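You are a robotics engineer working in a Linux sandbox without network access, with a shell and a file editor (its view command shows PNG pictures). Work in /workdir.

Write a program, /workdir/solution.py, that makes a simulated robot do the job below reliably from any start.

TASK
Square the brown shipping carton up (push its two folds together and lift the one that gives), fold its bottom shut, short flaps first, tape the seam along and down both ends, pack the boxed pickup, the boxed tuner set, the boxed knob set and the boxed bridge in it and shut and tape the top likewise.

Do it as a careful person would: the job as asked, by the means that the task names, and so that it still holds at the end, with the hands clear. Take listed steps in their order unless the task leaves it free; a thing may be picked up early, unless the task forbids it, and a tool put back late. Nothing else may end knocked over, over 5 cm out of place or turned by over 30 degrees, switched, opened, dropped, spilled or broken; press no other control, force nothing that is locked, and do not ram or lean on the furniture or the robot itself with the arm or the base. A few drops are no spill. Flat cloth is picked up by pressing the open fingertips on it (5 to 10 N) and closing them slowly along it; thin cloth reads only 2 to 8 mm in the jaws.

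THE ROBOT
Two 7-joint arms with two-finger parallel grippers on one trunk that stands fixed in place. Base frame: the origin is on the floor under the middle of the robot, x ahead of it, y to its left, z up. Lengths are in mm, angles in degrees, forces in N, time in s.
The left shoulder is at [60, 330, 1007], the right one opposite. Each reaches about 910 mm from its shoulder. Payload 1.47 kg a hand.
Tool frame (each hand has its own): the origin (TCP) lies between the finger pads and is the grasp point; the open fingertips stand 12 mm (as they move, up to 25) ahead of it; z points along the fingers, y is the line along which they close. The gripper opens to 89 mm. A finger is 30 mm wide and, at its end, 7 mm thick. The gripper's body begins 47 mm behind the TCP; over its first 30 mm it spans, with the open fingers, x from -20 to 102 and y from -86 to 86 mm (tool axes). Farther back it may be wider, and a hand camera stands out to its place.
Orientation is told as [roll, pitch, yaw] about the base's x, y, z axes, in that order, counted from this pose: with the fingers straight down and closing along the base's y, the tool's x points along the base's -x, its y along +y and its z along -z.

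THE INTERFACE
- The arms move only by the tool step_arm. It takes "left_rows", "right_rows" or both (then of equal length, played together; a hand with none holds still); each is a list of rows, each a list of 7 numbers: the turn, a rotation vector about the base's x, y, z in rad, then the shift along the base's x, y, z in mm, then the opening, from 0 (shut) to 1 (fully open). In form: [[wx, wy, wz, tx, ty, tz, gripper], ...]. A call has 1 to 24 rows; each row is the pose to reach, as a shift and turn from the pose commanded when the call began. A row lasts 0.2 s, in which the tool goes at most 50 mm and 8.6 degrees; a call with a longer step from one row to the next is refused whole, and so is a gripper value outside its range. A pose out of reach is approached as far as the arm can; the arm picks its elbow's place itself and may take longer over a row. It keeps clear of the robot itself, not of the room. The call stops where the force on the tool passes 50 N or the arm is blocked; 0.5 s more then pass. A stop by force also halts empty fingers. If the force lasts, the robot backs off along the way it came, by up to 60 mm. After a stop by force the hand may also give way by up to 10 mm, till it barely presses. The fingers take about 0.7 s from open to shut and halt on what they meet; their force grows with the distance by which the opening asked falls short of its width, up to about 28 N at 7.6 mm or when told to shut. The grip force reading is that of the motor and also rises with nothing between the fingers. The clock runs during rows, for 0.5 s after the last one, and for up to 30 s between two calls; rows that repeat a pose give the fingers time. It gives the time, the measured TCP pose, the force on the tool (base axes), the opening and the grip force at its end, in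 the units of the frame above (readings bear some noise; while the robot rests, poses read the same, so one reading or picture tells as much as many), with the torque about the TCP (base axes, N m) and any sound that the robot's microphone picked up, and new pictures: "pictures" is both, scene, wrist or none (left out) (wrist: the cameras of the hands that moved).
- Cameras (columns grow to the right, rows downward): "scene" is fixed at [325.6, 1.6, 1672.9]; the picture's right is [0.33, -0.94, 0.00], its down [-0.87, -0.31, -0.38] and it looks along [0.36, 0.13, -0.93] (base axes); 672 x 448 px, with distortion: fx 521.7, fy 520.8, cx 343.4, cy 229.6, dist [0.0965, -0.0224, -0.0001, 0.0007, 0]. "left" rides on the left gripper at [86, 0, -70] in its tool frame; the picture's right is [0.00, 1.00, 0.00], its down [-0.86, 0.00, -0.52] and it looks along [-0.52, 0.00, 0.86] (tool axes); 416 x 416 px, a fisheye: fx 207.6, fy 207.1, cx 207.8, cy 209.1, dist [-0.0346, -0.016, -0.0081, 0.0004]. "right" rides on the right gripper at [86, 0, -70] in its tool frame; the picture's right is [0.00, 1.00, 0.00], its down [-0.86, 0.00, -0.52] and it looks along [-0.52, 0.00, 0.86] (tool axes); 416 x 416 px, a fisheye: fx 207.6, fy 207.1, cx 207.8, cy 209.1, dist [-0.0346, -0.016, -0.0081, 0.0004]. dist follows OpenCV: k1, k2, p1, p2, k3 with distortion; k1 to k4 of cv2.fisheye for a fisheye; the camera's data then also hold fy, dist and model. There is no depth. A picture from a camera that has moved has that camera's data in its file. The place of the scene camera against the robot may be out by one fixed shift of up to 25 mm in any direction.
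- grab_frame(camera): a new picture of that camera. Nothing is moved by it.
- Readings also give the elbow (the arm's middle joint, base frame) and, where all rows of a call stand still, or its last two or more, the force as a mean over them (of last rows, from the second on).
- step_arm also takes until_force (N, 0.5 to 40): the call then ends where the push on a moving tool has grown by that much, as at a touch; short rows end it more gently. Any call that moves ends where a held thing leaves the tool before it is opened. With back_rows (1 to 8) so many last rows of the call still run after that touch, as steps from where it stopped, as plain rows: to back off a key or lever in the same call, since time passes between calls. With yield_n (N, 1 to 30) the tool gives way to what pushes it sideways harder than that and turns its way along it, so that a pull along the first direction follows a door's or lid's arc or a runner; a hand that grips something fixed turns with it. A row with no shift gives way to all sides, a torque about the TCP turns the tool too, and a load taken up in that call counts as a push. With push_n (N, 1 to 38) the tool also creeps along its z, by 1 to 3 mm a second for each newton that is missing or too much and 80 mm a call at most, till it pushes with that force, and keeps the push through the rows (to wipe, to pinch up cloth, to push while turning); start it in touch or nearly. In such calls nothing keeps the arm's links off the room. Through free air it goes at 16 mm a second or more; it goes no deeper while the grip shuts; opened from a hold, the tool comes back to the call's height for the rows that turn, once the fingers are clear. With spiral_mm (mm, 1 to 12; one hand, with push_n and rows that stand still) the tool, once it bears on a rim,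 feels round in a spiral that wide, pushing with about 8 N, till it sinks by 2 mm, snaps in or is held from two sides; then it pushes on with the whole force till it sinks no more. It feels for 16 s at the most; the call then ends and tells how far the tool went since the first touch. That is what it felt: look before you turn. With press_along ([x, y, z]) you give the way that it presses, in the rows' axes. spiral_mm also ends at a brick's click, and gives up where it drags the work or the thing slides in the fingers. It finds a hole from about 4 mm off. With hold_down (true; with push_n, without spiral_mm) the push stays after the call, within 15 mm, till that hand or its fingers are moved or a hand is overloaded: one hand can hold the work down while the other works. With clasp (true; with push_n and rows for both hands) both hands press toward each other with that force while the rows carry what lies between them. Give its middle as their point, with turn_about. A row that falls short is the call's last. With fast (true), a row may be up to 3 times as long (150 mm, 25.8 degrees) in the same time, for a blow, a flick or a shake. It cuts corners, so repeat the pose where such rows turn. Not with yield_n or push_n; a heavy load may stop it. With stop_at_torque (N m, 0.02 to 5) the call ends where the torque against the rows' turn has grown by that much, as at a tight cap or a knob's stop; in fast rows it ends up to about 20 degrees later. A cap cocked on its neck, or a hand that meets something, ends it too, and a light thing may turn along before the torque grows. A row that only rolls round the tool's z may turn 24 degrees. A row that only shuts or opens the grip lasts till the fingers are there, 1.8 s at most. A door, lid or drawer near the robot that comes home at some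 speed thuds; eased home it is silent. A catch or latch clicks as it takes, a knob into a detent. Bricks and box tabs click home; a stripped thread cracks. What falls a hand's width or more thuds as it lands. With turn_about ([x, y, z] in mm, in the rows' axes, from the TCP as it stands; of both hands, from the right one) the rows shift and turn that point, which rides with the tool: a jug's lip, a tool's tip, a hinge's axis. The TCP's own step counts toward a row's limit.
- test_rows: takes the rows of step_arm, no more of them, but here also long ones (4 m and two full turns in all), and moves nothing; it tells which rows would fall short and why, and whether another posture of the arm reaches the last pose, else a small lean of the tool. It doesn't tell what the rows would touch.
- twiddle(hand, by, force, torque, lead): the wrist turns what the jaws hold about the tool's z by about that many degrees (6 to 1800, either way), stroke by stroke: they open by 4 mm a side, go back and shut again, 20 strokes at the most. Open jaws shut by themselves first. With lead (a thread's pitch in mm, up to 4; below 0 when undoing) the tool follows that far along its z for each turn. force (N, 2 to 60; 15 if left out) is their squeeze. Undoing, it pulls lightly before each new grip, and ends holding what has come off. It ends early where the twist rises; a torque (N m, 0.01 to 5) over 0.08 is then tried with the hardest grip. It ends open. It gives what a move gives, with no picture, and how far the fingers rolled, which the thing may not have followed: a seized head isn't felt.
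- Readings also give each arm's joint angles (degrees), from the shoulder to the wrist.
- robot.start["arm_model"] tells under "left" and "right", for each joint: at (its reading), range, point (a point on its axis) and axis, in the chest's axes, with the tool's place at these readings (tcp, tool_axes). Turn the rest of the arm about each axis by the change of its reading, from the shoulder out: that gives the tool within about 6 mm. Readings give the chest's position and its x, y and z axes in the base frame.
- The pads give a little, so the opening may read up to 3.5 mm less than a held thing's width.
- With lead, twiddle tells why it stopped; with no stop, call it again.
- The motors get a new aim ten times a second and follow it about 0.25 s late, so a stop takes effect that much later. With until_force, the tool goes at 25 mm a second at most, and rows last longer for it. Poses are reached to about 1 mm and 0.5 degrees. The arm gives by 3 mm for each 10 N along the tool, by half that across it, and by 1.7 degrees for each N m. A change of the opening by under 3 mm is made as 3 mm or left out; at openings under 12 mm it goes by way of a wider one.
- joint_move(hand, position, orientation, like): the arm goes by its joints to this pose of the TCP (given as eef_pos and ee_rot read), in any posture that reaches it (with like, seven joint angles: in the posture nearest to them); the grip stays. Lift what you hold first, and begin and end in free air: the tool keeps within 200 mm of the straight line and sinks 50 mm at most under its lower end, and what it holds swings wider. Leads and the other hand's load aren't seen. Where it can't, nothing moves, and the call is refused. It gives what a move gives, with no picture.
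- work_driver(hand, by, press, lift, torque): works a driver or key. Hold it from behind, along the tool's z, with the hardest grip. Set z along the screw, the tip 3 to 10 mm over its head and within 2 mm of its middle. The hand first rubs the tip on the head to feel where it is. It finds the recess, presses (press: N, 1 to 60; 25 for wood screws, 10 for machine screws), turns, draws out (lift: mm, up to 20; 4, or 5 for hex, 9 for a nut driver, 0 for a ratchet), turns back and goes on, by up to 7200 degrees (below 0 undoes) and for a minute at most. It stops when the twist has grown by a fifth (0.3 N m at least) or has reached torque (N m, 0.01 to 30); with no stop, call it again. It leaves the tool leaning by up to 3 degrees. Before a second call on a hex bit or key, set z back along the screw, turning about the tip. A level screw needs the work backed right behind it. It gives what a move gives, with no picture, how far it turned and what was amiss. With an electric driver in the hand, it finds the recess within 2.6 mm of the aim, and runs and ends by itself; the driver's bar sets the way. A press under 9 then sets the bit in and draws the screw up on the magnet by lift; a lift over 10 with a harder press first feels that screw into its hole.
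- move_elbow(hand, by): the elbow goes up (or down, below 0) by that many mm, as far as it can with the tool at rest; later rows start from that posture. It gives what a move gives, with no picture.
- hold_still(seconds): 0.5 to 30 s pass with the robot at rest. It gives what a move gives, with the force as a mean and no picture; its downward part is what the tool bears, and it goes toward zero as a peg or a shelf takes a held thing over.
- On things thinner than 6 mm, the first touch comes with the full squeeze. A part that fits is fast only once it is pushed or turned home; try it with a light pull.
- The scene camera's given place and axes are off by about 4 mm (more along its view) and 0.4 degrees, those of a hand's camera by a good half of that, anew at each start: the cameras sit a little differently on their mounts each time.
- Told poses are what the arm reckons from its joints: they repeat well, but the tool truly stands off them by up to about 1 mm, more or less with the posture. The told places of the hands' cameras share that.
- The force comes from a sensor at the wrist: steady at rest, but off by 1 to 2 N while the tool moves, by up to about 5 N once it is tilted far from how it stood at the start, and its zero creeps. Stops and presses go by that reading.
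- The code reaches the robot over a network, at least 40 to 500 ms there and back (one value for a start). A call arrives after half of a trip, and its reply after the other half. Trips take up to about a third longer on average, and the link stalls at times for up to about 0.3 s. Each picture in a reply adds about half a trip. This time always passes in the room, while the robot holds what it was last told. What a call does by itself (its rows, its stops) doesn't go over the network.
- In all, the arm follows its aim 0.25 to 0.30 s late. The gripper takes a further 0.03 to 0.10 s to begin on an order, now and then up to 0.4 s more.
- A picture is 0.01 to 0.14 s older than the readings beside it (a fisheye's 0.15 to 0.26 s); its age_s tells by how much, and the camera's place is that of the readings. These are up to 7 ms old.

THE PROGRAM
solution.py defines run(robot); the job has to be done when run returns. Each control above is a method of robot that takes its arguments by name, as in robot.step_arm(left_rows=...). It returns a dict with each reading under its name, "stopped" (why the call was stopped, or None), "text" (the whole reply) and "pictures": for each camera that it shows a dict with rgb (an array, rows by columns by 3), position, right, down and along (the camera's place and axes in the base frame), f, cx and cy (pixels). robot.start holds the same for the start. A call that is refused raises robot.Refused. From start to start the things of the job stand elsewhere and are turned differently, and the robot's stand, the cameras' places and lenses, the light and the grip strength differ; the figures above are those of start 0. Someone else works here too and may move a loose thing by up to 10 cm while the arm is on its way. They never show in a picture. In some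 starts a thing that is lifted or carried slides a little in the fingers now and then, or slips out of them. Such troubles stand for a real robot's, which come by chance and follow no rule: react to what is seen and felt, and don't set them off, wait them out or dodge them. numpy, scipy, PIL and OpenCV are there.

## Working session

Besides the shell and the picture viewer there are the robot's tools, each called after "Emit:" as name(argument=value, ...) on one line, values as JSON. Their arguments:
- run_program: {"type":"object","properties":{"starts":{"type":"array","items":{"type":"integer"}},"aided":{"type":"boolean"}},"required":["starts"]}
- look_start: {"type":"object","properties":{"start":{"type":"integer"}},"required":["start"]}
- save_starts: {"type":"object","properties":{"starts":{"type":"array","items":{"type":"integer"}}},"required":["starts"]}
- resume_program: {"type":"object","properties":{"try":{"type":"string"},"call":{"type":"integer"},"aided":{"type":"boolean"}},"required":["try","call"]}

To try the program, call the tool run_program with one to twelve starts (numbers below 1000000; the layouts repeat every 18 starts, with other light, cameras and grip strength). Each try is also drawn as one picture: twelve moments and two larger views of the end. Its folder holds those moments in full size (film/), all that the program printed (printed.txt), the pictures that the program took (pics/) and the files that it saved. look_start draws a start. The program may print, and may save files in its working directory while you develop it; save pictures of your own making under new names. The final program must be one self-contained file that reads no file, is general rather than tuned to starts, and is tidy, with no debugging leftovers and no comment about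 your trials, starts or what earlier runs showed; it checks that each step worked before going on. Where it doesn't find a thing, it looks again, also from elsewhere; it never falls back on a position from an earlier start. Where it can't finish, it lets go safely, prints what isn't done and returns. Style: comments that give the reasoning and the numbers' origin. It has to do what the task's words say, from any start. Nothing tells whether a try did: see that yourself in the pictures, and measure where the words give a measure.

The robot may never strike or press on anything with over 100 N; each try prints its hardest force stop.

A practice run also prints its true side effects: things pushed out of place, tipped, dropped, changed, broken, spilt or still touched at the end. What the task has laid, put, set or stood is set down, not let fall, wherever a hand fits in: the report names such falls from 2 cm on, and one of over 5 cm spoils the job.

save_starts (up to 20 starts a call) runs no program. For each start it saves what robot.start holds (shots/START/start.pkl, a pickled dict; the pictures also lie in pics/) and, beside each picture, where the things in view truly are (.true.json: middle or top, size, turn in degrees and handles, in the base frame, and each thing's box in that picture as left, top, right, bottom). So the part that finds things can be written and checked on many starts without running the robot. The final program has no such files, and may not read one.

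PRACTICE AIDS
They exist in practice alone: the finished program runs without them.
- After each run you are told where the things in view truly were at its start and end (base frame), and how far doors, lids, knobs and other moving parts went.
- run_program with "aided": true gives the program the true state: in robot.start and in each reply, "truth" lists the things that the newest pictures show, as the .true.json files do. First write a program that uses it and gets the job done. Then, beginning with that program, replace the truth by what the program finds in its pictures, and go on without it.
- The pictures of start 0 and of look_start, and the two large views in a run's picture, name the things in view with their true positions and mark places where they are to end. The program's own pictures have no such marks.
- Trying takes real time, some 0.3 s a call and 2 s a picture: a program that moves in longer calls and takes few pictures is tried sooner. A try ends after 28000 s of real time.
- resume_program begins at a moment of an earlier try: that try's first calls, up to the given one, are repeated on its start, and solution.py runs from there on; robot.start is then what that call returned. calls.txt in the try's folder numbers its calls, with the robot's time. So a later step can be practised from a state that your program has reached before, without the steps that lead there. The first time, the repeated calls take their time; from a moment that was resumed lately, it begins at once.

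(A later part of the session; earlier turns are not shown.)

```bash
cd /workdir && cat src/p2_plan.py src/p4_run.py
```

```text
# ------------------------------------------------------------------ planning

def block_outline(place, long, wide):
    """Points round a block's footprint."""
    steps = np.linspace(-0.5, 0.5, 7)
    return np.array([place.at(a * long, b * wide) for a in steps for b in steps if 0.5 in (abs(a), abs(b))])


def gun_outline(gun):
    """Points round the gun as it lies: handle, roll and head (u is the roll's side)."""
    handle = [(e, u) for e in np.linspace(HANDLE_END, 20, 8) for u in (-HANDLE_HALF, HANDLE_HALF)]
    roll = [(ROLL[0] + ROLL_RADIUS * cos(a), -ROLL[1] + ROLL_RADIUS * sin(a)) for a in range(0, 360, 20)]
    head = [(140, 15), (175, 0), (195, -33), (183, -46), (140, -25)]
    return np.array([gun.at(e, u) for e, u in handle + roll + head])


def off_middle(name):
    """How far from its middle a box is held, so that its end leads the hand to the wall."""
    return HAND_BACK - BOXES[name][0][0] / 2


def packing_pose(carton):
    """The most that packing asks of an arm: a box above the flaps at the far end."""
    return entry_pose(stack_pose(carton, 'tuner set', FLOOR, 14), FLOOR)


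def cheapest(places, quick, slow):
    """The place with the least sum of two costs; the slow one is only worked out where it can matter."""
    best, least = None, math.inf
    for cost, place in sorted(((quick(place), place) for place in places), key=lambda pair: pair[0]):
        if cost >= least:
            break
        cost += slow(place)
        if cost < least:
            best, least = place, cost
    return best


class Bench:
    """What stands on the table, as last seen."""

    def __init__(self, mat, back, gun, boxes):
        self.front, self.left = mat     # the mat's near and left edge: the room to work in
        self.back = back                # x of the foot of the leaflet behind it
        self.gun, self.boxes = gun, boxes

    def box_outlines(self, but=None):
        return [block_outline(place, *BOXES[name][0][:2]) for name, place in self.boxes.items() if name != but]

    def squaring_place(self, flat, mirror, goal):
        """The nearest place where the fingers have room at both folds."""
        outlines = [gun_outline(self.gun), *self.box_outlines()]

        def crowding(place):
            corners = block_outline(place, 2 * HALF_HIGH, 2 * FLAT_WIDE + 80)
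            total = 0.02 * place.off(flat) + 4 * (place.off(flat) > 1)
            total += max(0, 3 - flat.towards(place, 0.5).gap(outlines[0], FLAT_DEEP, FLAT_WIDE))
            for outline in outlines:
                # A finger stands 8 mm off its fold and is 30 wide; the pair spans 90.
                room = min(place.gap(outline, FLAT_DEEP, FLAT_WIDE), place.gap(outline, 45, FLAT_WIDE + 40))
                total += float(np.interp(room, [-200, 3, 6, 20], [410, 6, 2, 0]))
            total += max(0, self.front + 20 - corners[:, 0].min())      # flaps may overhang, walls not
            total += 0.3 * max(0, corners[:, 1].max() - self.left - 100)
            return total + 0.5 * max(0, abs(place.yaw + 5) - 15)

        def awkwardness(place):
            total = sum(strain(hand, beside_fold(place, side, 120)) for hand, side in HANDS.items())
            total += self.tightness(tips(place.at(0, -65 * mirror, 20), leaning(-mirror * place.u, 32), 0.7, -PAD))
            return 0.3 * (total + pitches(*(lying_place(place, mirror), goal)[::mirror])[0])

        return cheapest((Place(flat.c[0] + dx, flat.c[1] + dy, TABLE, flat.yaw + turned)
                         for dx in range(-120, 41, 10) for dy in range(-90, 91, 10)
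                         for turned in (0, -20, -10, -5, 5, 10, 20)), crowding, awkwardness)

    def standing_places(self, z):
        places = (Place(x, y, z, yaw) for x in range(360, 601, 10) for y in range(-160, 201, 10)
                  for yaw in (-18, -12, -6, 0))
        return [place for place in places if place.c[0] > self.front + 90 and place.c[1] < self.left]

    def taping_place(self, z, now=None):
        """Where the gun reaches both ends of the carton; it stays where it is `now` if that will do."""
        gun, boxes = gun_outline(self.gun), self.box_outlines()

        def crowding(place):
            total = max(0, 95 - place.gap(gun, HALF_LONG, HALF_WIDE))
            for box in boxes:
                gap = place.gap(box, HALF_LONG, HALF_WIDE)
                total += max(0, 30 - gap) + 0.05 * max(0, 75 - gap)
            total += max(0, self.front + HALF_LONG - place.c[0]) + max(0, place.c[0] + 255 - self.back)
            total += max(0, place.c[1] + 60 - self.left) - 4 * (place is now)
            return total + 0.01 * abs(place.c[1] - 30) + 0.01 * abs(place.c[0] - 500) + 0.1 * abs(place.yaw + 6)

        def awkwardness(place):
            rollers = ((HALF_LONG + 25, LID + 12, FAR_PITCH), (-HALF_LONG - 12, LID + 12, NEAR_PITCH),
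                       (-HALF_LONG - 12, LID - 50, NEAR_PITCH), (-HALF_LONG - 32, LID + 50, 55))
            total = sum(strain('right', gun_pose(place.at(e, 0, up), place.e, pitch)) for e, up, pitch in rollers) / 2
            total += strain('left', holding_pose(place, 50))
            if self.boxes:
                cost, back, _ = pitches(place, place)
                total += cost + self.tightness(*map(clasp(place.raised(UPRIGHT + 20), back, HALF_WIDE + 25), (1, -1)))
                total += sum(strain(hand, packing_pose(place)) for hand in HANDS)
            return 0.3 * total

        return cheapest(self.standing_places(z) + ([now] if now else []), crowding, awkwardness)

    def packing_place(self, name, carton):
        """Where to slide the carton so that a box can be fetched, or None."""
        gun, boxes = gun_outline(self.gun), np.vstack(self.box_outlines())
        box = self.boxes[name].c[None]

        def cost(place):
            return 0.2 * place.off(carton) - min(230, place.gap(box, HALF_LONG, HALF_WIDE))

        free = (place for place in sorted(self.standing_places(UPRIGHT), key=cost)
                if place.gap(gun, HALF_LONG, HALF_WIDE) > 50
                and min(carton.towards(place, k / 5).gap(boxes, HALF_LONG, HALF_WIDE) for k in range(1, 6)) > 8)
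        return next((place for place in itertools.islice(free, 0, 200, 20) if self.way_to(name, place)), None)

    def way_to(self, name, carton):
        """(hand, pose, None) to grasp a box, (hand, pose, last pose) to slide it first, or None."""
        grasp = self.pick(name, self.boxes[name], carton)
        if grasp and grasp[0] > 4:
            return (*grasp[1:], None)
        return self.pull(name, carton)

    def hand_room(self, pose, carton=None, but=None):
        """How far the hand stays from all but the box that it goes for."""
        points = hand_outline(pose)
        gaps = [Place(*self.gun.at(42, -14), self.gun.yaw).gap(points, 154, 31, GUN_HALF),
                Place(*self.gun.at(ROLL[0], -ROLL[1]), self.gun.yaw).gap(points, 52, 55, GUN_HALF),
                (self.back + 0.2 * (points[:, 2] - TABLE) - points[:, 0]).min()]
        gaps += [place.gap(points, *np.array(BOXES[name][0]) / 2) for name, place in self.boxes.items() if name != but]
        if carton:
            gaps.append(carton.raised(TABLE).gap(points, HALF_LONG + 3, HALF_WIDE + 3, LID + LONG_RISE + LONG_FLAP))
        return min(gaps)

    def tightness(self, *poses):
        """A cost for poses of a hand that have less than 15 mm of room."""
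        return sum(2 * max(0, 15 - self.hand_room(pose)) for pose in poses)

    def pick(self, name, box, carton):
        """(room, hand, pose) of the best grasp across the box, or None.

        The hand may lean by 12 degrees at most: more, and the higher finger
        misses the box's side, or the box hangs askew in the carton.
        """
        long, wide, high = BOXES[name][0]
        best = None
        for hand, side, lean in itertools.product(HANDS, (1, -1), (0, 6, 12)):
            home = -unit(from_shoulder(hand, box.c) * (1, 1, 0))
            R = turn(np.cross(Z, home), lean) @ leaning(side * box.e)
            pose = tips(box.at(side * off_middle(name), 0, high / 2 - GRIP_DEPTH), R, wide / JAWS)
            pose = Pose(pose.p, R, (wide + 20) / JAWS)
            if stretch(hand, pose) < 634 and abs(twist(hand, pose)) < 165 and stretch(hand, packing_pose(carton)) < 638:
                room = self.hand_room(pose, carton, name)
                merit = min(room, 20) - 0.3 * lean - 0.005 * stretch(hand, pose)
                if best is None or merit > best[0]:
                    best = merit, room, hand, pose
        return best and best[1:]

    def pull(self, name, carton):
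        """(hand, first pose, last pose) to slide a box to where it can be grasped, or None."""
        box = self.boxes[name]
        long, wide, high = BOXES[name][0]
        others = np.vstack([gun_outline(self.gun), block_outline(carton, 2 * HALF_LONG, 2 * HALF_WIDE),
                            *self.box_outlines(but=name)])
        goals = []
        for far, way in itertools.product(range(30, 211, 30), range(0, 360, 20)):
            goal = Place(*(box.c + far * (turn(Z, way) @ X)), box.yaw)
            tight = min(box.towards(goal, share).gap(others, long / 2, wide / 2) for share in (0.25, 0.5, 0.75, 1))
            inside = self.front + 50 < goal.c[0] and goal.c[1] < max(box.c[1], self.left + 40)
            grasp = inside and self.pick(name, goal, carton)
            if grasp and grasp[0] > 6:
                goals.append((0.1 * far - min(grasp[0], 20) + 2 * max(0, 6 - tight), goal))
        for _, goal in sorted(goals, key=lambda g: g[0])[:12]:
            ways = []
            for hand, lean, heading in itertools.product(HANDS, (0, 15, 25, 35, 45), range(-135, 136, 45)):
                home = -unit(from_shoulder(hand, box.c) * (1, 1, 0))
                R = turn(np.cross(Z, home), lean) @ leaning(turn(Z, heading) @ -home)
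                poses = [touching(place.at(z=high / 2), Z, R, 0.0) for place in (box, goal)]
                if max(stretch(hand, pose) for pose in poses) < 632:
                    room = min(self.hand_room(pose, carton, name) for pose in poses)
                    ways.append((min(room, 25) - 0.2 * lean - 0.02 * abs(heading), room, hand, poses))
            if ways:
                _, room, hand, poses = max(ways, key=lambda w: w[0])
                if room > 5:
                    return (hand, *poses)
        return None


# ------------------------------------------------------------------ the job

class Job:
    def __init__(self, robot):
        self.arms = Arms(robot)
        self.eyes = Eyes(robot, self.arms)
        self.bench = self.carton = self.flaps = None

    def survey(self):
        for hand, side in HANDS.items():
            self.arms.joint_move(hand, Pose(np.array([520, 200 * side, 1060.0]), leaning(side * Y)))
        self.eyes.snap('survey', (), True)
        self.flat, self.mirror = self.eyes.flat()
        self.bench = self.eyes.bench()
        print(self.bench.front, self.bench.left, self.bench.back, self.bench.gun, self.bench.boxes)

    def look_pose(self, side):
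        return Pose(self.carton.at(0, 100 * side, 215), leaning(side * self.carton.u, 25), 1.0)

    def look(self, tag, snap=True):
        arms = self.arms
        arms.move(**{h: over(h, arms.aim[h], max(arms.aim[h].p[2], self.carton.c[2] + 165)) for h in HANDS})
        arms.move(**{h: arms.swing(h, self.look_pose(side)) for h, side in HANDS.items()})
        for h in HANDS:
            arms.elbow_up(h)
        if snap:
            self.carton, self.flaps = self.eyes.carton(self.carton, tag)

    def set_up(self):
        arms = self.arms
        for attempt in range(6):
            flat = self.flat
            self.carton = self.site = self.bench.taping_place(ON_FLAPS)
            goal = self.bench.squaring_place(flat, self.mirror, self.site)
            print('flat', flat, '->', goal)
            approach = on_top if goal.off(flat) > 1 else beside_fold
            arms.both(lambda s: [approach(flat, s, 120), approach(flat, s, 45)])
            self.flat, self.mirror = self.eyes.flat('low')
            if self.flat.off(flat) < 8:
                if approach is beside_fold:
                    print('site', self.site)
                    arms.both(lambda s: approach(self.flat, s, 20))
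                    return square_up(arms, self.flat, self.mirror, self.site)
                arms.both(lambda s: approach(self.flat, s, 25))
                slide_flat(arms, self.flat, goal)
                flat = goal
            arms.both(lambda s: Pose(flat.at(0, 110 * s, 220), leaning(s * flat.u), 1.0))
            self.flat, self.mirror = self.eyes.flat()
            self.bench = self.eyes.bench()
        raise Trouble('no place')

    def shut(self):
        self.look('open')
        fold_short_flaps(self.arms, self.carton, {-1: self.flaps['near'], 1: self.flaps['far']}, 125 if self.carton.c[2] > 830 else 114)
        self.look('short')
        fold_long_flaps(self.arms, self.carton, (self.flaps['left'], self.flaps['right']))

    def tape(self):
        arms = self.arms
        self.look('long')
        hold_shut(arms, self.carton)
        self.carton, self.flaps = self.eyes.carton(self.carton, 'held')
        place = self.bench.gun
        arms.move(right=[Pose(place.at(30, 0, 250), leaning(place.e - place.u), 0.55), Pose(place.at(30, 0, 150), leaning(place.e), 0.55)])
        arms.elbow_up('right')
        self.bench.gun = self.eyes.gun(place)
        gun = Gun(arms, self.eyes, self.bench.gun)
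        gun.take()
        gun.tape(self.carton)
        gun.put_back()
        self.look('taped')
        c = self.carton
        hands = {1: 'left', -1: 'right'} if c.c[1] > 0 else {1: 'right', -1: 'left'}
        ways = {}
        for end, h in hands.items():
            side = HANDS[h]
            pose = within_reach(h, Pose(c.at(125 if end > 0 else -175, 70 * side, LID + 60), leaning(side * c.u + (1 if end > 0 else -0.3) * c.e), 1.0))
            ways[h] = arms.swing(h, pose)
        arms.move(**ways)
        self.eyes.carton(c, 'ends')
        self.eyes.snap('end', (), True)
        self.look('after', False)

    def flip(self):
        turn_over(self.arms, self.carton, self.site)
        self.carton = self.site.raised(UPRIGHT)

    def shift(self, goal):
        if goal is None:
            raise Trouble('no room')
        print('shift', self.carton, '->', goal)
        self.look('shift')
        slide_carton(self.arms, self.carton, goal)
        self.carton = goal.raised(UPRIGHT)
        self.look('shifted')

    def fetch(self, name):
        """Find the box, grasp it and lift it; tells the hand."""
        arms, bench = self.arms, self.bench
        hand = None
        for attempt in range(7):
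            box = bench.boxes[name] = self.eyes.box(name)
            way = bench.way_to(name, self.carton)
            print(name, box, way and way[0])
            if not way:
                self.shift(bench.packing_place(name, self.carton))
                continue
            hand, pose, pull = way
            self.park(hand)
            arms.move(**{hand: arms.swing(hand, over(hand, pose)) + [over(hand, pose, TABLE + 150)]})
            try:
                if self.eyes.box(name, hands=[hand]).off(box) > 6:
                    raise Trouble('moved')
                arms.move(**{hand: shifted(pose, 30 * Z)})
                if self.eyes.box(name, hands=[hand]).off(box) > 6:
                    raise Trouble('moved')
                if pull:
                    print('  pull', hand, pose.p.round(), pull.p.round())
                    slide_box(arms, *way)
                    self.eyes.box(name, hands=[hand])
                    continue
                grasp_box(arms, hand, name, pose)
                del bench.boxes[name]
                return hand
            except Trouble as t:
                print('  retry', t)
                arms.holding[hand] = None
                arms.move(**{hand: over(hand, shifted(arms.aim[hand], 0, 0.8))})
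                self.eyes.snap('lost ' + name, HANDS, True)
        raise Trouble('could not fetch ' + name)

    def stow(self, hand, name):
        arms = self.arms
        size, end = BOXES[name]
        seat = stack_pose(self.carton, name, self.level[end], 14)
        arms.move(**{hand: arms.swing(hand, over(hand, seat))})
        self.carton, _ = self.eyes.carton(self.carton, 'carry', [hand])
        set_box(arms, hand, name, self.carton, self.level[end], self.eyes.held_box(hand, name))
        self.carton, _ = self.eyes.carton(self.carton, 'packed ' + name, [hand])
        t = self.eyes.T['boxed ' + name]
        print('  ', name, ((t['centre'] - self.carton.c) @ self.carton.R).round(), t['yaw'], t['tilt'])
        self.level[end] += size[2]

    def pack(self):
        self.level = {1: FLOOR, -1: FLOOR}
        self.look('pack')
        for name in BOXES:
            for attempt in range(3):
                hand = self.fetch(name)
                try:
                    self.stow(hand, name)
                    break
                except Trouble as t:
                    if 'left the' not in str(t): raise
                    print('  LOST', t, self.arms.pose(hand).p)
                    self.arms.holding[hand] = None
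                    self.arms.move(**{hand: over(hand, shifted(self.arms.aim[hand], 0, 0.3))})
                    self.eyes.snap('lost ' + name, HANDS, True)
                    self.look('lost')
                    print(self.eyes.T['boxed ' + name])
                    if self.carton.gap(self.eyes.box(name).c[None], HALF_LONG, HALF_WIDE) < 0:
                        self.level[BOXES[name][1]] += BOXES[name][0][2]
                        break
        best = self.bench.taping_place(UPRIGHT, self.carton)
        if best is not self.carton:
            self.shift(best)

    def park(self, busy):
        """The other hand makes room, and keeps the carton in view."""
        hand = 'left' if busy == 'right' else 'right'
        side = HANDS[hand]
        pose = Pose(self.carton.at(-60, 230 * side, 230), leaning(side * self.carton.u, 20), 1.0)
        if norm(pose.p - self.arms.aim[hand].p) > 30:
            self.arms.move(**{hand: self.arms.swing(hand, pose)})


def run(robot):
    job = Job(robot)
    try:
        for i, step in enumerate((job.survey, job.set_up, job.shut, job.tape, job.flip, job.pack, job.shut, job.tape)):
            print('==', step.__name__, job.arms.now['time'])
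            step()
    except Trouble as t:
        print('TROUBLE', t, job.arms.now['time'])
        job.eyes.snap('trouble', scene=True); print(job.eyes.angles())
        if 'gun left' in str(t):
            job.arms.holding['right'] = None
            job.arms.move(**{h: shifted(job.arms.aim[h], (max(1060, job.arms.aim[h].p[2]) - job.arms.aim[h].p[2]) * Z) for h in HANDS})
            job.survey()
```

```bash
cd /workdir && cat src/p3_steps.py
```

```text
# ------------------------------------------------------------------ the carton

def press(arms, hand, normal, force, free, stiffness, limit=12.0):
    """Go on against a surface until it pushes back with about `force`.

    `free` is the force read in free air. Tells how far the hand had to go.
    """
    gone = 0.0
    for _ in range(6):
        missing = force - (arms.force(hand) - free) @ normal
        if abs(missing) < 0.25 * force:
            return gone
        step = float(np.clip(missing / stiffness, -4, 4))
        gone += step
        if abs(gone) > limit:
            break
        arms.move(**{hand: shifted(arms.aim[hand], -step * normal)})
    raise Trouble('the %s hand does not feel the surface where it was seen' % hand)


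def on_top(flat, side, height):
    return tips(flat.at(0, 110 * side, height), leaning(side * flat.u), 0.7)


def beside_fold(flat, side, height):
    return tips(flat.at(0, (FLAT_WIDE + 8) * side, height), leaning(side * flat.u), 0.7, -PAD)


def slide_flat(arms, flat, goal):
    """Press on the flat carton's walls and take it along: pads grip twice as well as the table."""
    # Along the line in which they close, the fingers give and creep by about 10 mm.
    goal = Place(*(goal.c + np.clip((goal.c - flat.c) @ flat.e, -10, 10) * flat.e), goal.yaw)
    free = {h: arms.force(h) for h in HANDS}
    arms.both(lambda s: on_top(flat, s, 2 * BOARD), mm=6)
    for h in HANDS:
        press(arms, h, Z, 7, free[h], 3)
    height = {side: arms.aim[h].p[2] - tip_length(0.7) - TABLE for h, side in HANDS.items()}
    arms.both(lambda s: [on_top(flat.towards(goal, k / 4), s, height[s]) for k in range(1, 5)], mm=10, degrees=2)
    arms.both(lambda s: on_top(goal, s, 60), mm=15)


def clasp(place, pitch, half):
    """Fingertips on both long walls, `half` from the middle, the hands pitched about u."""
    def pose(side):
        # Leaning out by 35 degrees clears the flaps. Pitched back, a hand also has to lean out
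        # further than its shoulder lies, or it comes in line with its forearm and the wrist locks.
        out = side * place.u
        reach = from_shoulder('left' if side > 0 else 'right', place.c)
        most = np.clip(bearing((reach @ place.e, -reach @ out)) + 2, 35, 58)
        R = leaning(out, np.interp(pitch, [-25, 0], [most, 35]), up=cos(pitch) * Z + sin(pitch) * place.e)
        return tips(place.c + half * out, R, 0.7, edge=-PAD)
    return pose


SQUEEZE = HALF_WIDE - 5     # the arms' give makes 5 mm about 10 N, ten times the carton's weight
TURN_HEIGHT = TABLE + 175   # the flaps' corners swing 165 round the middle of the walls


def pitches(back_at, ahead_at):
    """(strain, pitch back, pitch ahead) for a quarter turn between two places.

    Pitched back too far, a hand comes in line with its forearm; pitched ahead
    too far, it is out of reach.
    """
    def cost(back):
        return sum(strain(hand, clasp(place, pitch, SQUEEZE)(side)) for hand, side in HANDS.items()
                   for place, pitch in ((back_at, back), (ahead_at, back + 90))) + 0.01 * abs(back + 25)
    return min((cost(back), back, back + 90) for back in range(-50, -4, 5))


def lying_place(flat, mirror):
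    """Where squaring up leaves the carton, on a short wall."""
    return Place(*flat.at(0, 25 * mirror, HALF_LONG), flat.yaw)


def quarter_turn(arms, start, goal, first, last):
    """Clasp the carton at `start`, lift it, pitch it and set it down at `goal`."""
    def through(steps, **speed):
        arms.both(lambda s: [clasp(*step)(s) for step in steps], **speed)

    through([(start, first, SQUEEZE)], mm=4)
    carried = [(start.towards(goal, k / 15).raised(TURN_HEIGHT + 30 * sin(12 * k)), first + (last - first) * k / 15,
                SQUEEZE) for k in range(16)]
    through(carried + [(goal.raised(goal.c[2] + 12), last, SQUEEZE)], mm=20)
    down = goal.raised(goal.c[2] - 3)
    through([(down, last, SQUEEZE)], mm=4)
    through([(down, last, HALF_WIDE + 6), (down, last, HALF_WIDE + 25)], mm=7)


def square_up(arms, flat, mirror, goal):
    """Open the flat carton to a tube and stand it at `goal`, bottom up.

    `mirror` is 1 where the short panel on top lies to the left, else -1.
    The carton is a four-bar linkage. Pushed together, both folds rise round the
    crease beneath. Its creases keep only about 0.6 of a bend, so they are bent
    on to 135 degrees before the tube is rolled on to a short wall.
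    """
    u = mirror * flat.u

    def folds(opened, tilt, squeeze, sink, long_lean, short_lean, shift):
        crease = flat.c + (shift - 30) * u + 3 * Z
        give = 3 * min(1, opened / 60) - squeeze
        long = crease + 210 * (cos(tilt) * u + sin(tilt) * Z) + give * u
        short = crease + 150 * (sin(opened - tilt) * Z - cos(opened - tilt) * u) - give * u
        long[2] = max(long[2] - sink / 3, TABLE + 2)
        short[2] = max(short[2] - sink, TABLE + 2 + 2 * PAD * sin(short_lean))
        return {mirror: tips(long, leaning(u, long_lean), 0.7, -PAD),
                -mirror: tips(short, leaning(-u, short_lean), 0.7, -PAD)}

    def through(stages, **speed):
        arms.both(lambda s: [folds(*stage)[s] for stage in stages], **speed)

    def span():
        return norm(arms.pose('left').p - arms.pose('right').p)

    def push():
        return (arms.force('left') - arms.force('right')) @ flat.u / 2

    if arms.both(lambda s: beside_fold(flat, s, 2), mm=5, until=6):
        raise Trouble('a finger came down on something beside the folds')
    # Lying flat, the linkage is near its dead point. It starts to give, slowly, at 25 to
    # 38 N once the folds are free to rise. A millimetre a side adds up to 3 N.
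    squeeze = 17
    for _ in range(4):
        through([(0, 0, squeeze, 0, 0, 0, 0)], mm=5)
        if push() > 30:
            break
        squeeze += min(4, (34 - push()) / 2)
    flat_span = span()
    through([(opened, opened * 5 / 12, squeeze, 0, 0, 0, 0) for opened in (3, 6, 6, 6, 6, 6, 8, 10, 12, 12, 12, 15, 18)])
    squeeze -= 4        # which the folds' own way makes up for
    for _ in range(10):
        through([(24, 10, squeeze, 0, 0, 0, 0)] * 4)
        if span() < flat_span - 5:      # 8 mm at 24 degrees
            break
        squeeze += float(np.clip((44 - push()) / 4, 0, 2.5))
    else:
        through([(0, 0, 10, 0, 0, 0, 0), (0, 0, -8, 0, 0, 0, 0)], mm=6)
        raise Trouble('the folds did not give')
    through([(30, 12.5, 10, 3, 0, 0, 0), (36, 15, 5, 6, 0, 0, 0),
             (42, 18, 3, 7, 0, 0, 0), (60, 26, 2, 8, 4, 4, 15), (75, 33, 2, 9, 8, 8, 30), (90, 41, 2, 10, 12, 12, 50),
             (105, 50, 2, 10, 12, 12, 70), (120, 59, 2, 10, 12, 12, 90), (135, 68, 2, 10, 12, 12, 110),
             (137, 69, 2, 10, 12, 12, 110)], mm=20, degrees=4)
    through([(135, 76, 2, 10, 12, 22, 120), (126, 82, 2, 10, 12, 28, 125), (116, 87, 2, 10, 12, 32, 130)],
            mm=20, degrees=4)
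    through([(108, 89, 2, 10, 12, 32, 130), (100, 90, 2, 10, 12, 32, 130), (95, 90, 2, 10, 12, 32, 130)],
            mm=20, degrees=4)
    # It would sag the way it came, so the hand on that side stays while the other moves up.
    free = 'right' if mirror == 1 else 'left'
    arms.move(mm=4, **{free: shifted(arms.aim[free], 15 * Z - 25 * u)})
    lying = lying_place(flat, mirror)
    first, last = pitches(*(lying, goal)[::mirror])[1:][::mirror]
    steps = [(60, 0.2, 82, 100), (40, 0.45, 81, 100), (20, 0.7, 80, 95), (0, 1, 80, 90)]
    arms.both(lambda s: [clasp(lying.raised(lying.c[2] + up), share * first, guard if s == mirror else other)(s)
                         for up, share, guard, other in steps], mm=20, degrees=5)
    quarter_turn(arms, lying, goal, first, last)


def turn_over(arms, carton, goal):
    """Two quarter turns, holding the walls 20 mm from their middle towards the open top.

    That keeps the hands above the gun and the boxes when the carton stands low.
    """
    _, last, first = pitches(goal, carton)
    lying = Place(*goal.at(-30)[:2], TABLE + HALF_LONG, goal.yaw)
    for start, end in ((carton.raised(ON_FLAPS - 20), lying), (lying, goal.raised(UPRIGHT + 20))):
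        arms.both(lambda s: [clasp(start.raised(start.c[2] + 70), 20, HALF_WIDE + 40)(s),
                             clasp(start, first, HALF_WIDE + 12)(s)], mm=25)
        quarter_turn(arms, start, end, first, last)


def slide_carton(arms, carton, goal):
    """Clasp the upright carton and slide it over the table."""
    start, end = carton.raised(UPRIGHT + 20), goal.raised(UPRIGHT + 20)
    arms.both(lambda s: [clasp(start.raised(UPRIGHT + 170), 0, HALF_WIDE + 40)(s),
                         clasp(start, 0, HALF_WIDE + 12)(s)], mm=25)
    arms.both(clasp(start, 0, SQUEEZE), mm=4)
    arms.both(lambda s: [clasp(start.towards(end, k / 3), 0, SQUEEZE)(s) for k in (1, 2, 3)], mm=12, degrees=3)
    arms.both(lambda s: [clasp(end, 0, HALF_WIDE + off)(s) for off in (6, 25)], mm=7)


def on_flap(carton, out, hinge, rise_, angle, along):
    """A point on the outside of a flap bent in by `angle`, and the normal there."""
    normal = cos(angle) * out + sin(angle) * Z
    point = carton.c + hinge * out + rise_ * Z + along * (cos(angle) * Z - sin(angle) * out)
    return point + BOARD / 2 * normal, normal


def fold_short_flaps(arms, carton, starts, deepest):
    """Bend in one short flap and then the other, the free hand backing the light carton.

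    They keep about half of a bend, so they go well past flat.
    """
    # The far end goes to the nearer arm. Both lean back, for reach and to miss each other.
    hands = {1: 'left', -1: 'right'} if carton.c[1] > 0 else {1: 'right', -1: 'left'}
    folding = {1: leaning(carton.e, -15), -1: leaning(carton.e, -25)}
    backing = {1: leaning(carton.e, -8), -1: leaning(carton.e, -45)}

    def flap(end, angle, along, off=0):
        point, normal = on_flap(carton, end * carton.e, SHORT_HINGE, SHORT_RISE, angle, along)
        return touching(point + off * normal, normal, folding[end], 0.0)

    def wall(end, off, up=0):
        return touching(carton.at(end * (HALF_LONG + off), 0, 30 + up), end * carton.e, backing[end], 0.0)

    def aside(end, pose):
        return shifted(pose, 110 * HANDS[hands[end]] * carton.u)

    def fold(end):
        start = starts[end]
        way = [flap(end, a, 62) for a in np.linspace(start, max(60, start), 8)]
        arms.move(mm=12, **{hands[end]: way})
        # From here on the push is mostly downward. The way back follows the same arc,
        # because going straight up would drag the carton along.
        way = [flap(end, a, 62 - (a - 60) / 10) for a in np.linspace(max(60, start), deepest, 8)]
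        arms.move(mm=12, **{hands[end]: way + way[-1:] * 3, hands[-end]: wall(-end, 30)})
        arms.move(mm=20, **{hands[end]: way[::-2] + [flap(end, 40, 62), flap(end, 10, 80, 10)]})

    first = flap(1, starts[1], 62, 18)
    arms.move(**{hands[1]: [aside(1, flap(1, 0, 115, 20)), shifted(first, 25 * Z), first],
                 hands[-1]: [aside(-1, wall(-1, 50, 130)), wall(-1, 30, 30), wall(-1, 12)]})
    arms.move(mm=6, **{hands[-1]: wall(-1, 1)})
    fold(1)
    arms.move(mm=25, **{hands[1]: [wall(1, 18, 50), wall(1, 12)],
                        hands[-1]: [flap(-1, 0, 40, 35), flap(-1, starts[-1], 62, 15)]})
    arms.move(mm=6, **{hands[1]: wall(1, 2)})
    fold(-1)
    arms.move(**{hands[end]: aside(end, flap(end, 0, 115, 20)) for end in (1, -1)})


def fold_long_flaps(arms, carton, starts):
    """Crease the long flaps one after the other while the short ones are held down."""
    def edge(side, angle, up):
        point, _ = on_flap(carton, side * carton.u, LONG_HINGE, LONG_RISE, angle, LONG_FLAP)
        return tips(point + up * Z, leaning(side * carton.u, 15 + max(0, angle) * 2 / 3), 0.7, edge=-4)

    def face(side, angle, along, off=0):
        point, normal = on_flap(carton, side * carton.u, LONG_HINGE, LONG_RISE, angle, along)
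        return touching(point + off * normal, normal, leaning(side * carton.u, 45), 0.7)

    def crease(hand, start):
        # Pushed on its face, the flap would shove the light carton away. Pressed
        # on its top edge, it folds with little push to the side.
        side = HANDS[hand]
        angles = np.linspace(start, max(45, start), 12)
        arms.move(mm=12, **{hand: [edge(side, start, 6)] + [edge(side, angle, -3.5) for angle in angles]})
        arms.move(mm=12, **{hand: [face(side, *step) for step in ((55, 66), (65, 60), (75, 56), (85, 54), (95, 54))]})

    def over_short_flaps(height):
        return tips(carton.at(0, 32, SHORT_RISE + height), leaning(carton.u), 1.0)

    arms.move(left=[over_short_flaps(130), over_short_flaps(60)],
              right=[edge(-1, starts[1], 60), edge(-1, starts[1], 20)])
    arms.move(mm=10, left=over_short_flaps(2))
    crease('right', starts[1])
    # The right flap now holds the short ones, and the right hand the carton.
    arms.move(left=[over_short_flaps(115), edge(1, starts[0], 40), edge(1, starts[0], 20)])
    crease('left', starts[0])
    arms.both(lambda s: [face(s, angle, 54) for angle in (75, 60, 45, 30)] + [face(s, 20, 90, 50)], mm=20)


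def holding_pose(carton, height):
    """A finger over each long flap at the near end, 30 mm from the seam.

    The hand leans away to the near left, which leaves the far half to the gun.
    """
    return tips(carton.at(-57, 0, LID + height), leaning(turn(Z, 129) @ carton.e, 45), 1.0, edge=PAD)


def hold_shut(arms, carton):
    """The left hand holds both long flaps down."""
    above = holding_pose(carton, 70)
    # Leaning sideways first keeps the hand out of line with its forearm, where the wrist is singular.
    arms.move(left=[Pose(above.p + 40 * Z, leaning(carton.u, 45)), above])
    free = arms.force('left')
    arms.move(mm=10, left=holding_pose(carton, -4))
    press(arms, 'left', Z, 11, free, 2)


# ------------------------------------------------------------------ the gun

# The gun's pitch: the angle from the seam ahead of it (towards the robot) up to
# its handle. The blade meets the surface under the roller from 47 degrees on
# where the roller runs down a wall, so it passes the near wall at less.
FAR_PITCH, NEAR_PITCH = 102, 35


def gun_pose(roller, e, pitch):
    """The pose of a gun that stands on edge with its roller's middle at `roller`."""
    x = cos(pitch) * e - sin(pitch) * Z
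    R = axes(np.cross(Z, e), x)
    return Pose(roller - R @ ROLLER, R)


class Gun:
    """The tape gun in the right hand."""

    def __init__(self, arms, eyes, place):
        self.arms, self.eyes, self.place = arms, eyes, place
        self.lying = Pose(place.c, leaning(place.e))
        self.seat = Pose(2 * Z, np.eye(3))      # the gun's pose in the tool frame

    def hand(self, pose):
        R = pose.R @ self.seat.R.T
        return Pose(pose.p - R @ self.seat.p, R)

    def move(self, poses, **speed):
        self.arms.move(right=[self.hand(pose) for pose in poses], **speed)

    def rolling_up(self):
        """From lying to upright. Lifted flat, its weight would swing it down in the
        jaws, so it is first rolled up on the table over the rim of its roller."""
        pivot = self.place.at(0, -ROLLER[1] - ROLLER_RADIUS, -GUN_HALF - 2)
        rolled = [Pose(pivot + turn(self.place.e, a) @ (self.lying.p - pivot), turn(self.place.e, a) @ self.lying.R)
                  for a in (5, 15, 25, 35, 45, 55, 70)]
        return rolled[:-1] + [Pose(rolled[-2].p + 30 * Z, rolled[-1].R),
                              gun_pose(self.place.at(150, -10, 90), self.place.e, 30)]

    def take(self):
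        arms = self.arms
        grasp = shifted(self.hand(self.lying), 0, 0.55)
        arms.move(right=shifted(grasp, 55 * Z))
        self.eyes.snap('gun low', ['right'])
        if arms.move(mm=5, until=6, right=grasp):
            raise Trouble('the fingers came down on the gun')
        arms.grip('right', 0.0)
        if abs(arms.width('right') - 2 * HANDLE_HALF + 2) > 3:
            arms.grip('right', 0.55)
            raise Trouble('the jaws did not find the handle')
        arms.holding['right'] = 'gun'
        self.eyes.remember_gun()
        self.move(self.rolling_up(), mm=25, degrees=5)

    def put_back(self):
        self.seat = self.eyes.gun_seat()
        way = self.rolling_up()[::-1]
        self.move([shifted(way[0], 60 * Z), way[0]])
        self.move(way[1:] + [self.lying], mm=20, degrees=5)
        self.arms.holding['right'] = None
        self.arms.grip('right', 0.55)
        self.arms.move(right=shifted(self.arms.aim['right'], 120 * Z))

    def tape(self, carton):
        """One strip: up the far wall, along the seam, down the near wall, cut."""
        arms, e = self.arms, carton.e
        error = np.zeros(3)     # what the roller felt: where the carton is, against where it was seen

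        def roller(along, up, pitch, facing, force):
            """The roller on the carton at (along, up), where its surface is turned by
            `facing` from the far wall's (0) over the top's (90) to the near wall's (180)."""
            normal = cos(facing) * e + sin(facing) * Z
            pose = gun_pose(carton.at(along, 0, up) + ROLLER_RADIUS * normal + error, e, pitch)
            # Arm and grip give at the roller: 1.6 N/mm along the gun and 0.59 across
            # it, and the gun's own weight lowers it by up to 3 mm.
            x, y = pose.R[:, 0], pose.R[:, 1]
            return shifted(pose, -force * (x * (normal @ x) / 1.6 + y * (normal @ y) / 0.59) - 3 * cos(pitch) * y)

        def feel(facing, pitch, force):
            normal = cos(facing) * e + sin(facing) * Z
            across = sin(pitch + facing) ** 2
            error[:] -= normal * press(arms, 'right', normal, force, free, 1 / (across / 0.59 + (1 - across) / 1.6))

        top, foot = LID, LID - 50
        self.move([gun_pose(carton.at(150, -120, top + 10), e, 75), gun_pose(carton.at(140, -20, top), e, 95)],
                  mm=30, degrees=6)
        self.seat = self.eyes.gun_seat()
        self.move([roller(HALF_LONG + 14, foot, FAR_PITCH, 0, 0)], mm=20)
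        free = arms.force('right')
        self.move([roller(HALF_LONG, foot, FAR_PITCH, 0, 4.5)], mm=4)
        feel(0, FAR_PITCH, 4.5)
        self.move([roller(HALF_LONG, top - 8, 100, 0, 4.5)], mm=8)
        print('  far wall', arms.heard)
        self.move([roller(HALF_LONG, top - 2, 100, 0, 4.5)]
                  + [roller(HALF_LONG - 1, top, 100 - f / 3, f, 4.5 + f / 45) for f in range(15, 91, 15)]
                  + [roller(35, top, 64, 90, 6.5)], mm=8, degrees=4)
        if 'rip' not in arms.heard:
            raise Trouble('no tape came off the roll')
        feel(90, 64, 6.5)
        # The tape now holds the flaps. The left hand makes way for the gun and then
        # holds the carton behind it, on the seam, so that the roller can't turn it.
        held = arms.aim['left']
        R = leaning(carton.u, 30)

        def behind(aside, height):
            return touching(carton.at(50, aside, top + height), Z, R, 0.6)

        arms.move(left=[shifted(held, 40 * Z + 20 * carton.u), shifted(held, 50 * Z + 110 * carton.u), behind(130, 50)])
        self.move([roller(-30, top, 52, 90, 6), roller(-90, top, 42, 90, 5.5)], mm=10, degrees=4)
        arms.move(left=[behind(8, 30), behind(8, 12)])
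        unloaded = arms.force('left')
        arms.move(mm=5, left=behind(8, -6))
        press(arms, 'left', Z, 15, unloaded, 2.5)
        feel(90, 42, 5.5)
        self.move([roller(1 - HALF_LONG, top, 40 - (f - 90) / 18, f, 5) for f in range(90, 181, 15)]
                  + [roller(-HALF_LONG, top - 10, NEAR_PITCH, 180, 5)], mm=5, degrees=4)
        feel(180, NEAR_PITCH, 5)
        self.move([roller(-HALF_LONG, foot, NEAR_PITCH, 180, 5)], mm=6)
        for pitch in (48, 55, 60, 65):
            self.move([roller(-HALF_LONG, foot, pitch, 180, 5)], degrees=3)
            if 'snap' in arms.heard:
                break
        else:
            raise Trouble('the blade did not cut the tape')
        self.move([roller(-HALF_LONG - 20, foot, 55, 180, 0)], mm=6)
        self.move([roller(-HALF_LONG - 20, top + 50, 55, 180, 0), gun_pose(carton.at(20, -190, top + 70), e, 45)], mm=30)
        arms.move(left=behind(60, 80))


# ------------------------------------------------------------------ the boxes

GRIP_DEPTH = 15     # the knuckles of a hand that sets a box on the floor are then level with the hinges
HAND_BACK = 60      # a box's end sticks out this far behind the fingers, just beyond the hand's back
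INSIDE_LONG = HALF_LONG - BOARD
CARRY_HEIGHT = 1000.0


def slide_box(arms, hand, first, last):
    """Press on a box's top and take it along."""
    free = arms.force(hand)
    arms.move(mm=5, **{hand: shifted(first, -2 * Z)})
    press(arms, hand, Z, 6, free, 2.2)
    arms.move(mm=12, **{hand: shifted(arms.aim[hand], last.p - first.p)})
    arms.move(**{hand: [shifted(last, 20 * Z), over(hand, last)]})


def over(hand, pose, height=CARRY_HEIGHT):
    return within_reach(hand, shifted(pose, (height - pose.p[2]) * Z))


def grasp_box(arms, hand, name, grasp):
    wide = BOXES[name][0][1]
    if arms.move(mm=5, until=5, **{hand: grasp}):
        raise Trouble('the fingers came down on the ' + name)
    arms.grip(hand, (wide - 5.5) / JAWS)
    if abs(arms.width(hand) - wide) > 3.5:
        arms.grip(hand, grasp.grip)
        raise Trouble('the jaws did not find the ' + name)
    arms.holding[hand] = name
    lifted = Pose(grasp.p, grasp.R)
    arms.move(mm=25, **{hand: [shifted(lifted, 60 * Z), over(hand, lifted)]})


def stack_pose(carton, name, level, gap, back=HAND_BACK):
    """The hand's pose that sets a box on `level`, `gap` from its end wall.

    The camera is over the carton's middle. Between the rigid walls the knuckles
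    let the jaws open to 54 mm, and to 57 with the hand 14 degrees askew, which
    the 52 mm pickup needs to come free.
    """
    (long, wide, high), end = BOXES[name]
    skew = 14 if wide > 51 else 0
    point = carton.at(end * (INSIDE_LONG - gap - back * cos(skew) - wide / 2 * sin(skew)))
    point[2] = level + high - GRIP_DEPTH
    R = leaning(turn(Z, skew) @ (-end * carton.e))
    return Pose(tips(point, R, wide / JAWS).p, R)


def entry_pose(seat, level):
    """Over the seat, with the box 12 mm above the open flaps."""
    return shifted(seat, (UPRIGHT + LONG_RISE + LONG_FLAP + 12 - level) * Z)


def set_box(arms, hand, name, carton, level, back):
    """Lower the box until it is borne, and let go."""
    wide = BOXES[name][0][1]
    clear = stack_pose(carton, name, level, 14, back)
    # The two lower boxes leave 10 mm between them only if each lies against its end
    # wall. So each is moved up to the wall, which at worst pushes the carton a little.
    seat = stack_pose(carton, name, level, -2 if level < FLOOR + 10 else 5, back)
    arms.move(mm=20, **{hand: entry_pose(clear, level)})
    if not arms.move(mm=8, until=6, **{hand: shifted(clear, max(FLOOR + 50 - level, 15) * Z)}):
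        arms.move(mm=5, **{hand: shifted(seat, max(FLOOR + 46 - level, 12) * Z)})
        arms.move(mm=5, until=6, **{hand: shifted(seat, -12 * Z)})
    short = arms.pose(hand).p[2] - seat.p[2]
    if short > 14:
        arms.move(mm=15, **{hand: entry_pose(arms.aim[hand], level + short)})
        raise Trouble('the %s met something %.0f mm over its place' % (name, short))
    arms.holding[hand] = None
    arms.grip(hand, (wide + 3.3) / JAWS)
    arms.move(mm=8, **{hand: shifted(arms.aim[hand], 24 * Z)})
    # Once the fingers are over the box they shut, which draws the knuckles in from the flaps.
    arms.grip(hand, 0.3)
    if arms.width(hand) > wide - 5:
        arms.holding[hand] = name
        raise Trouble('the %s came up with the fingers' % name)
    arms.move(mm=20, **{hand: [shifted(arms.aim[hand], 14 * -BOXES[name][1] * carton.e + 20 * Z), over(hand, clear)]})
```

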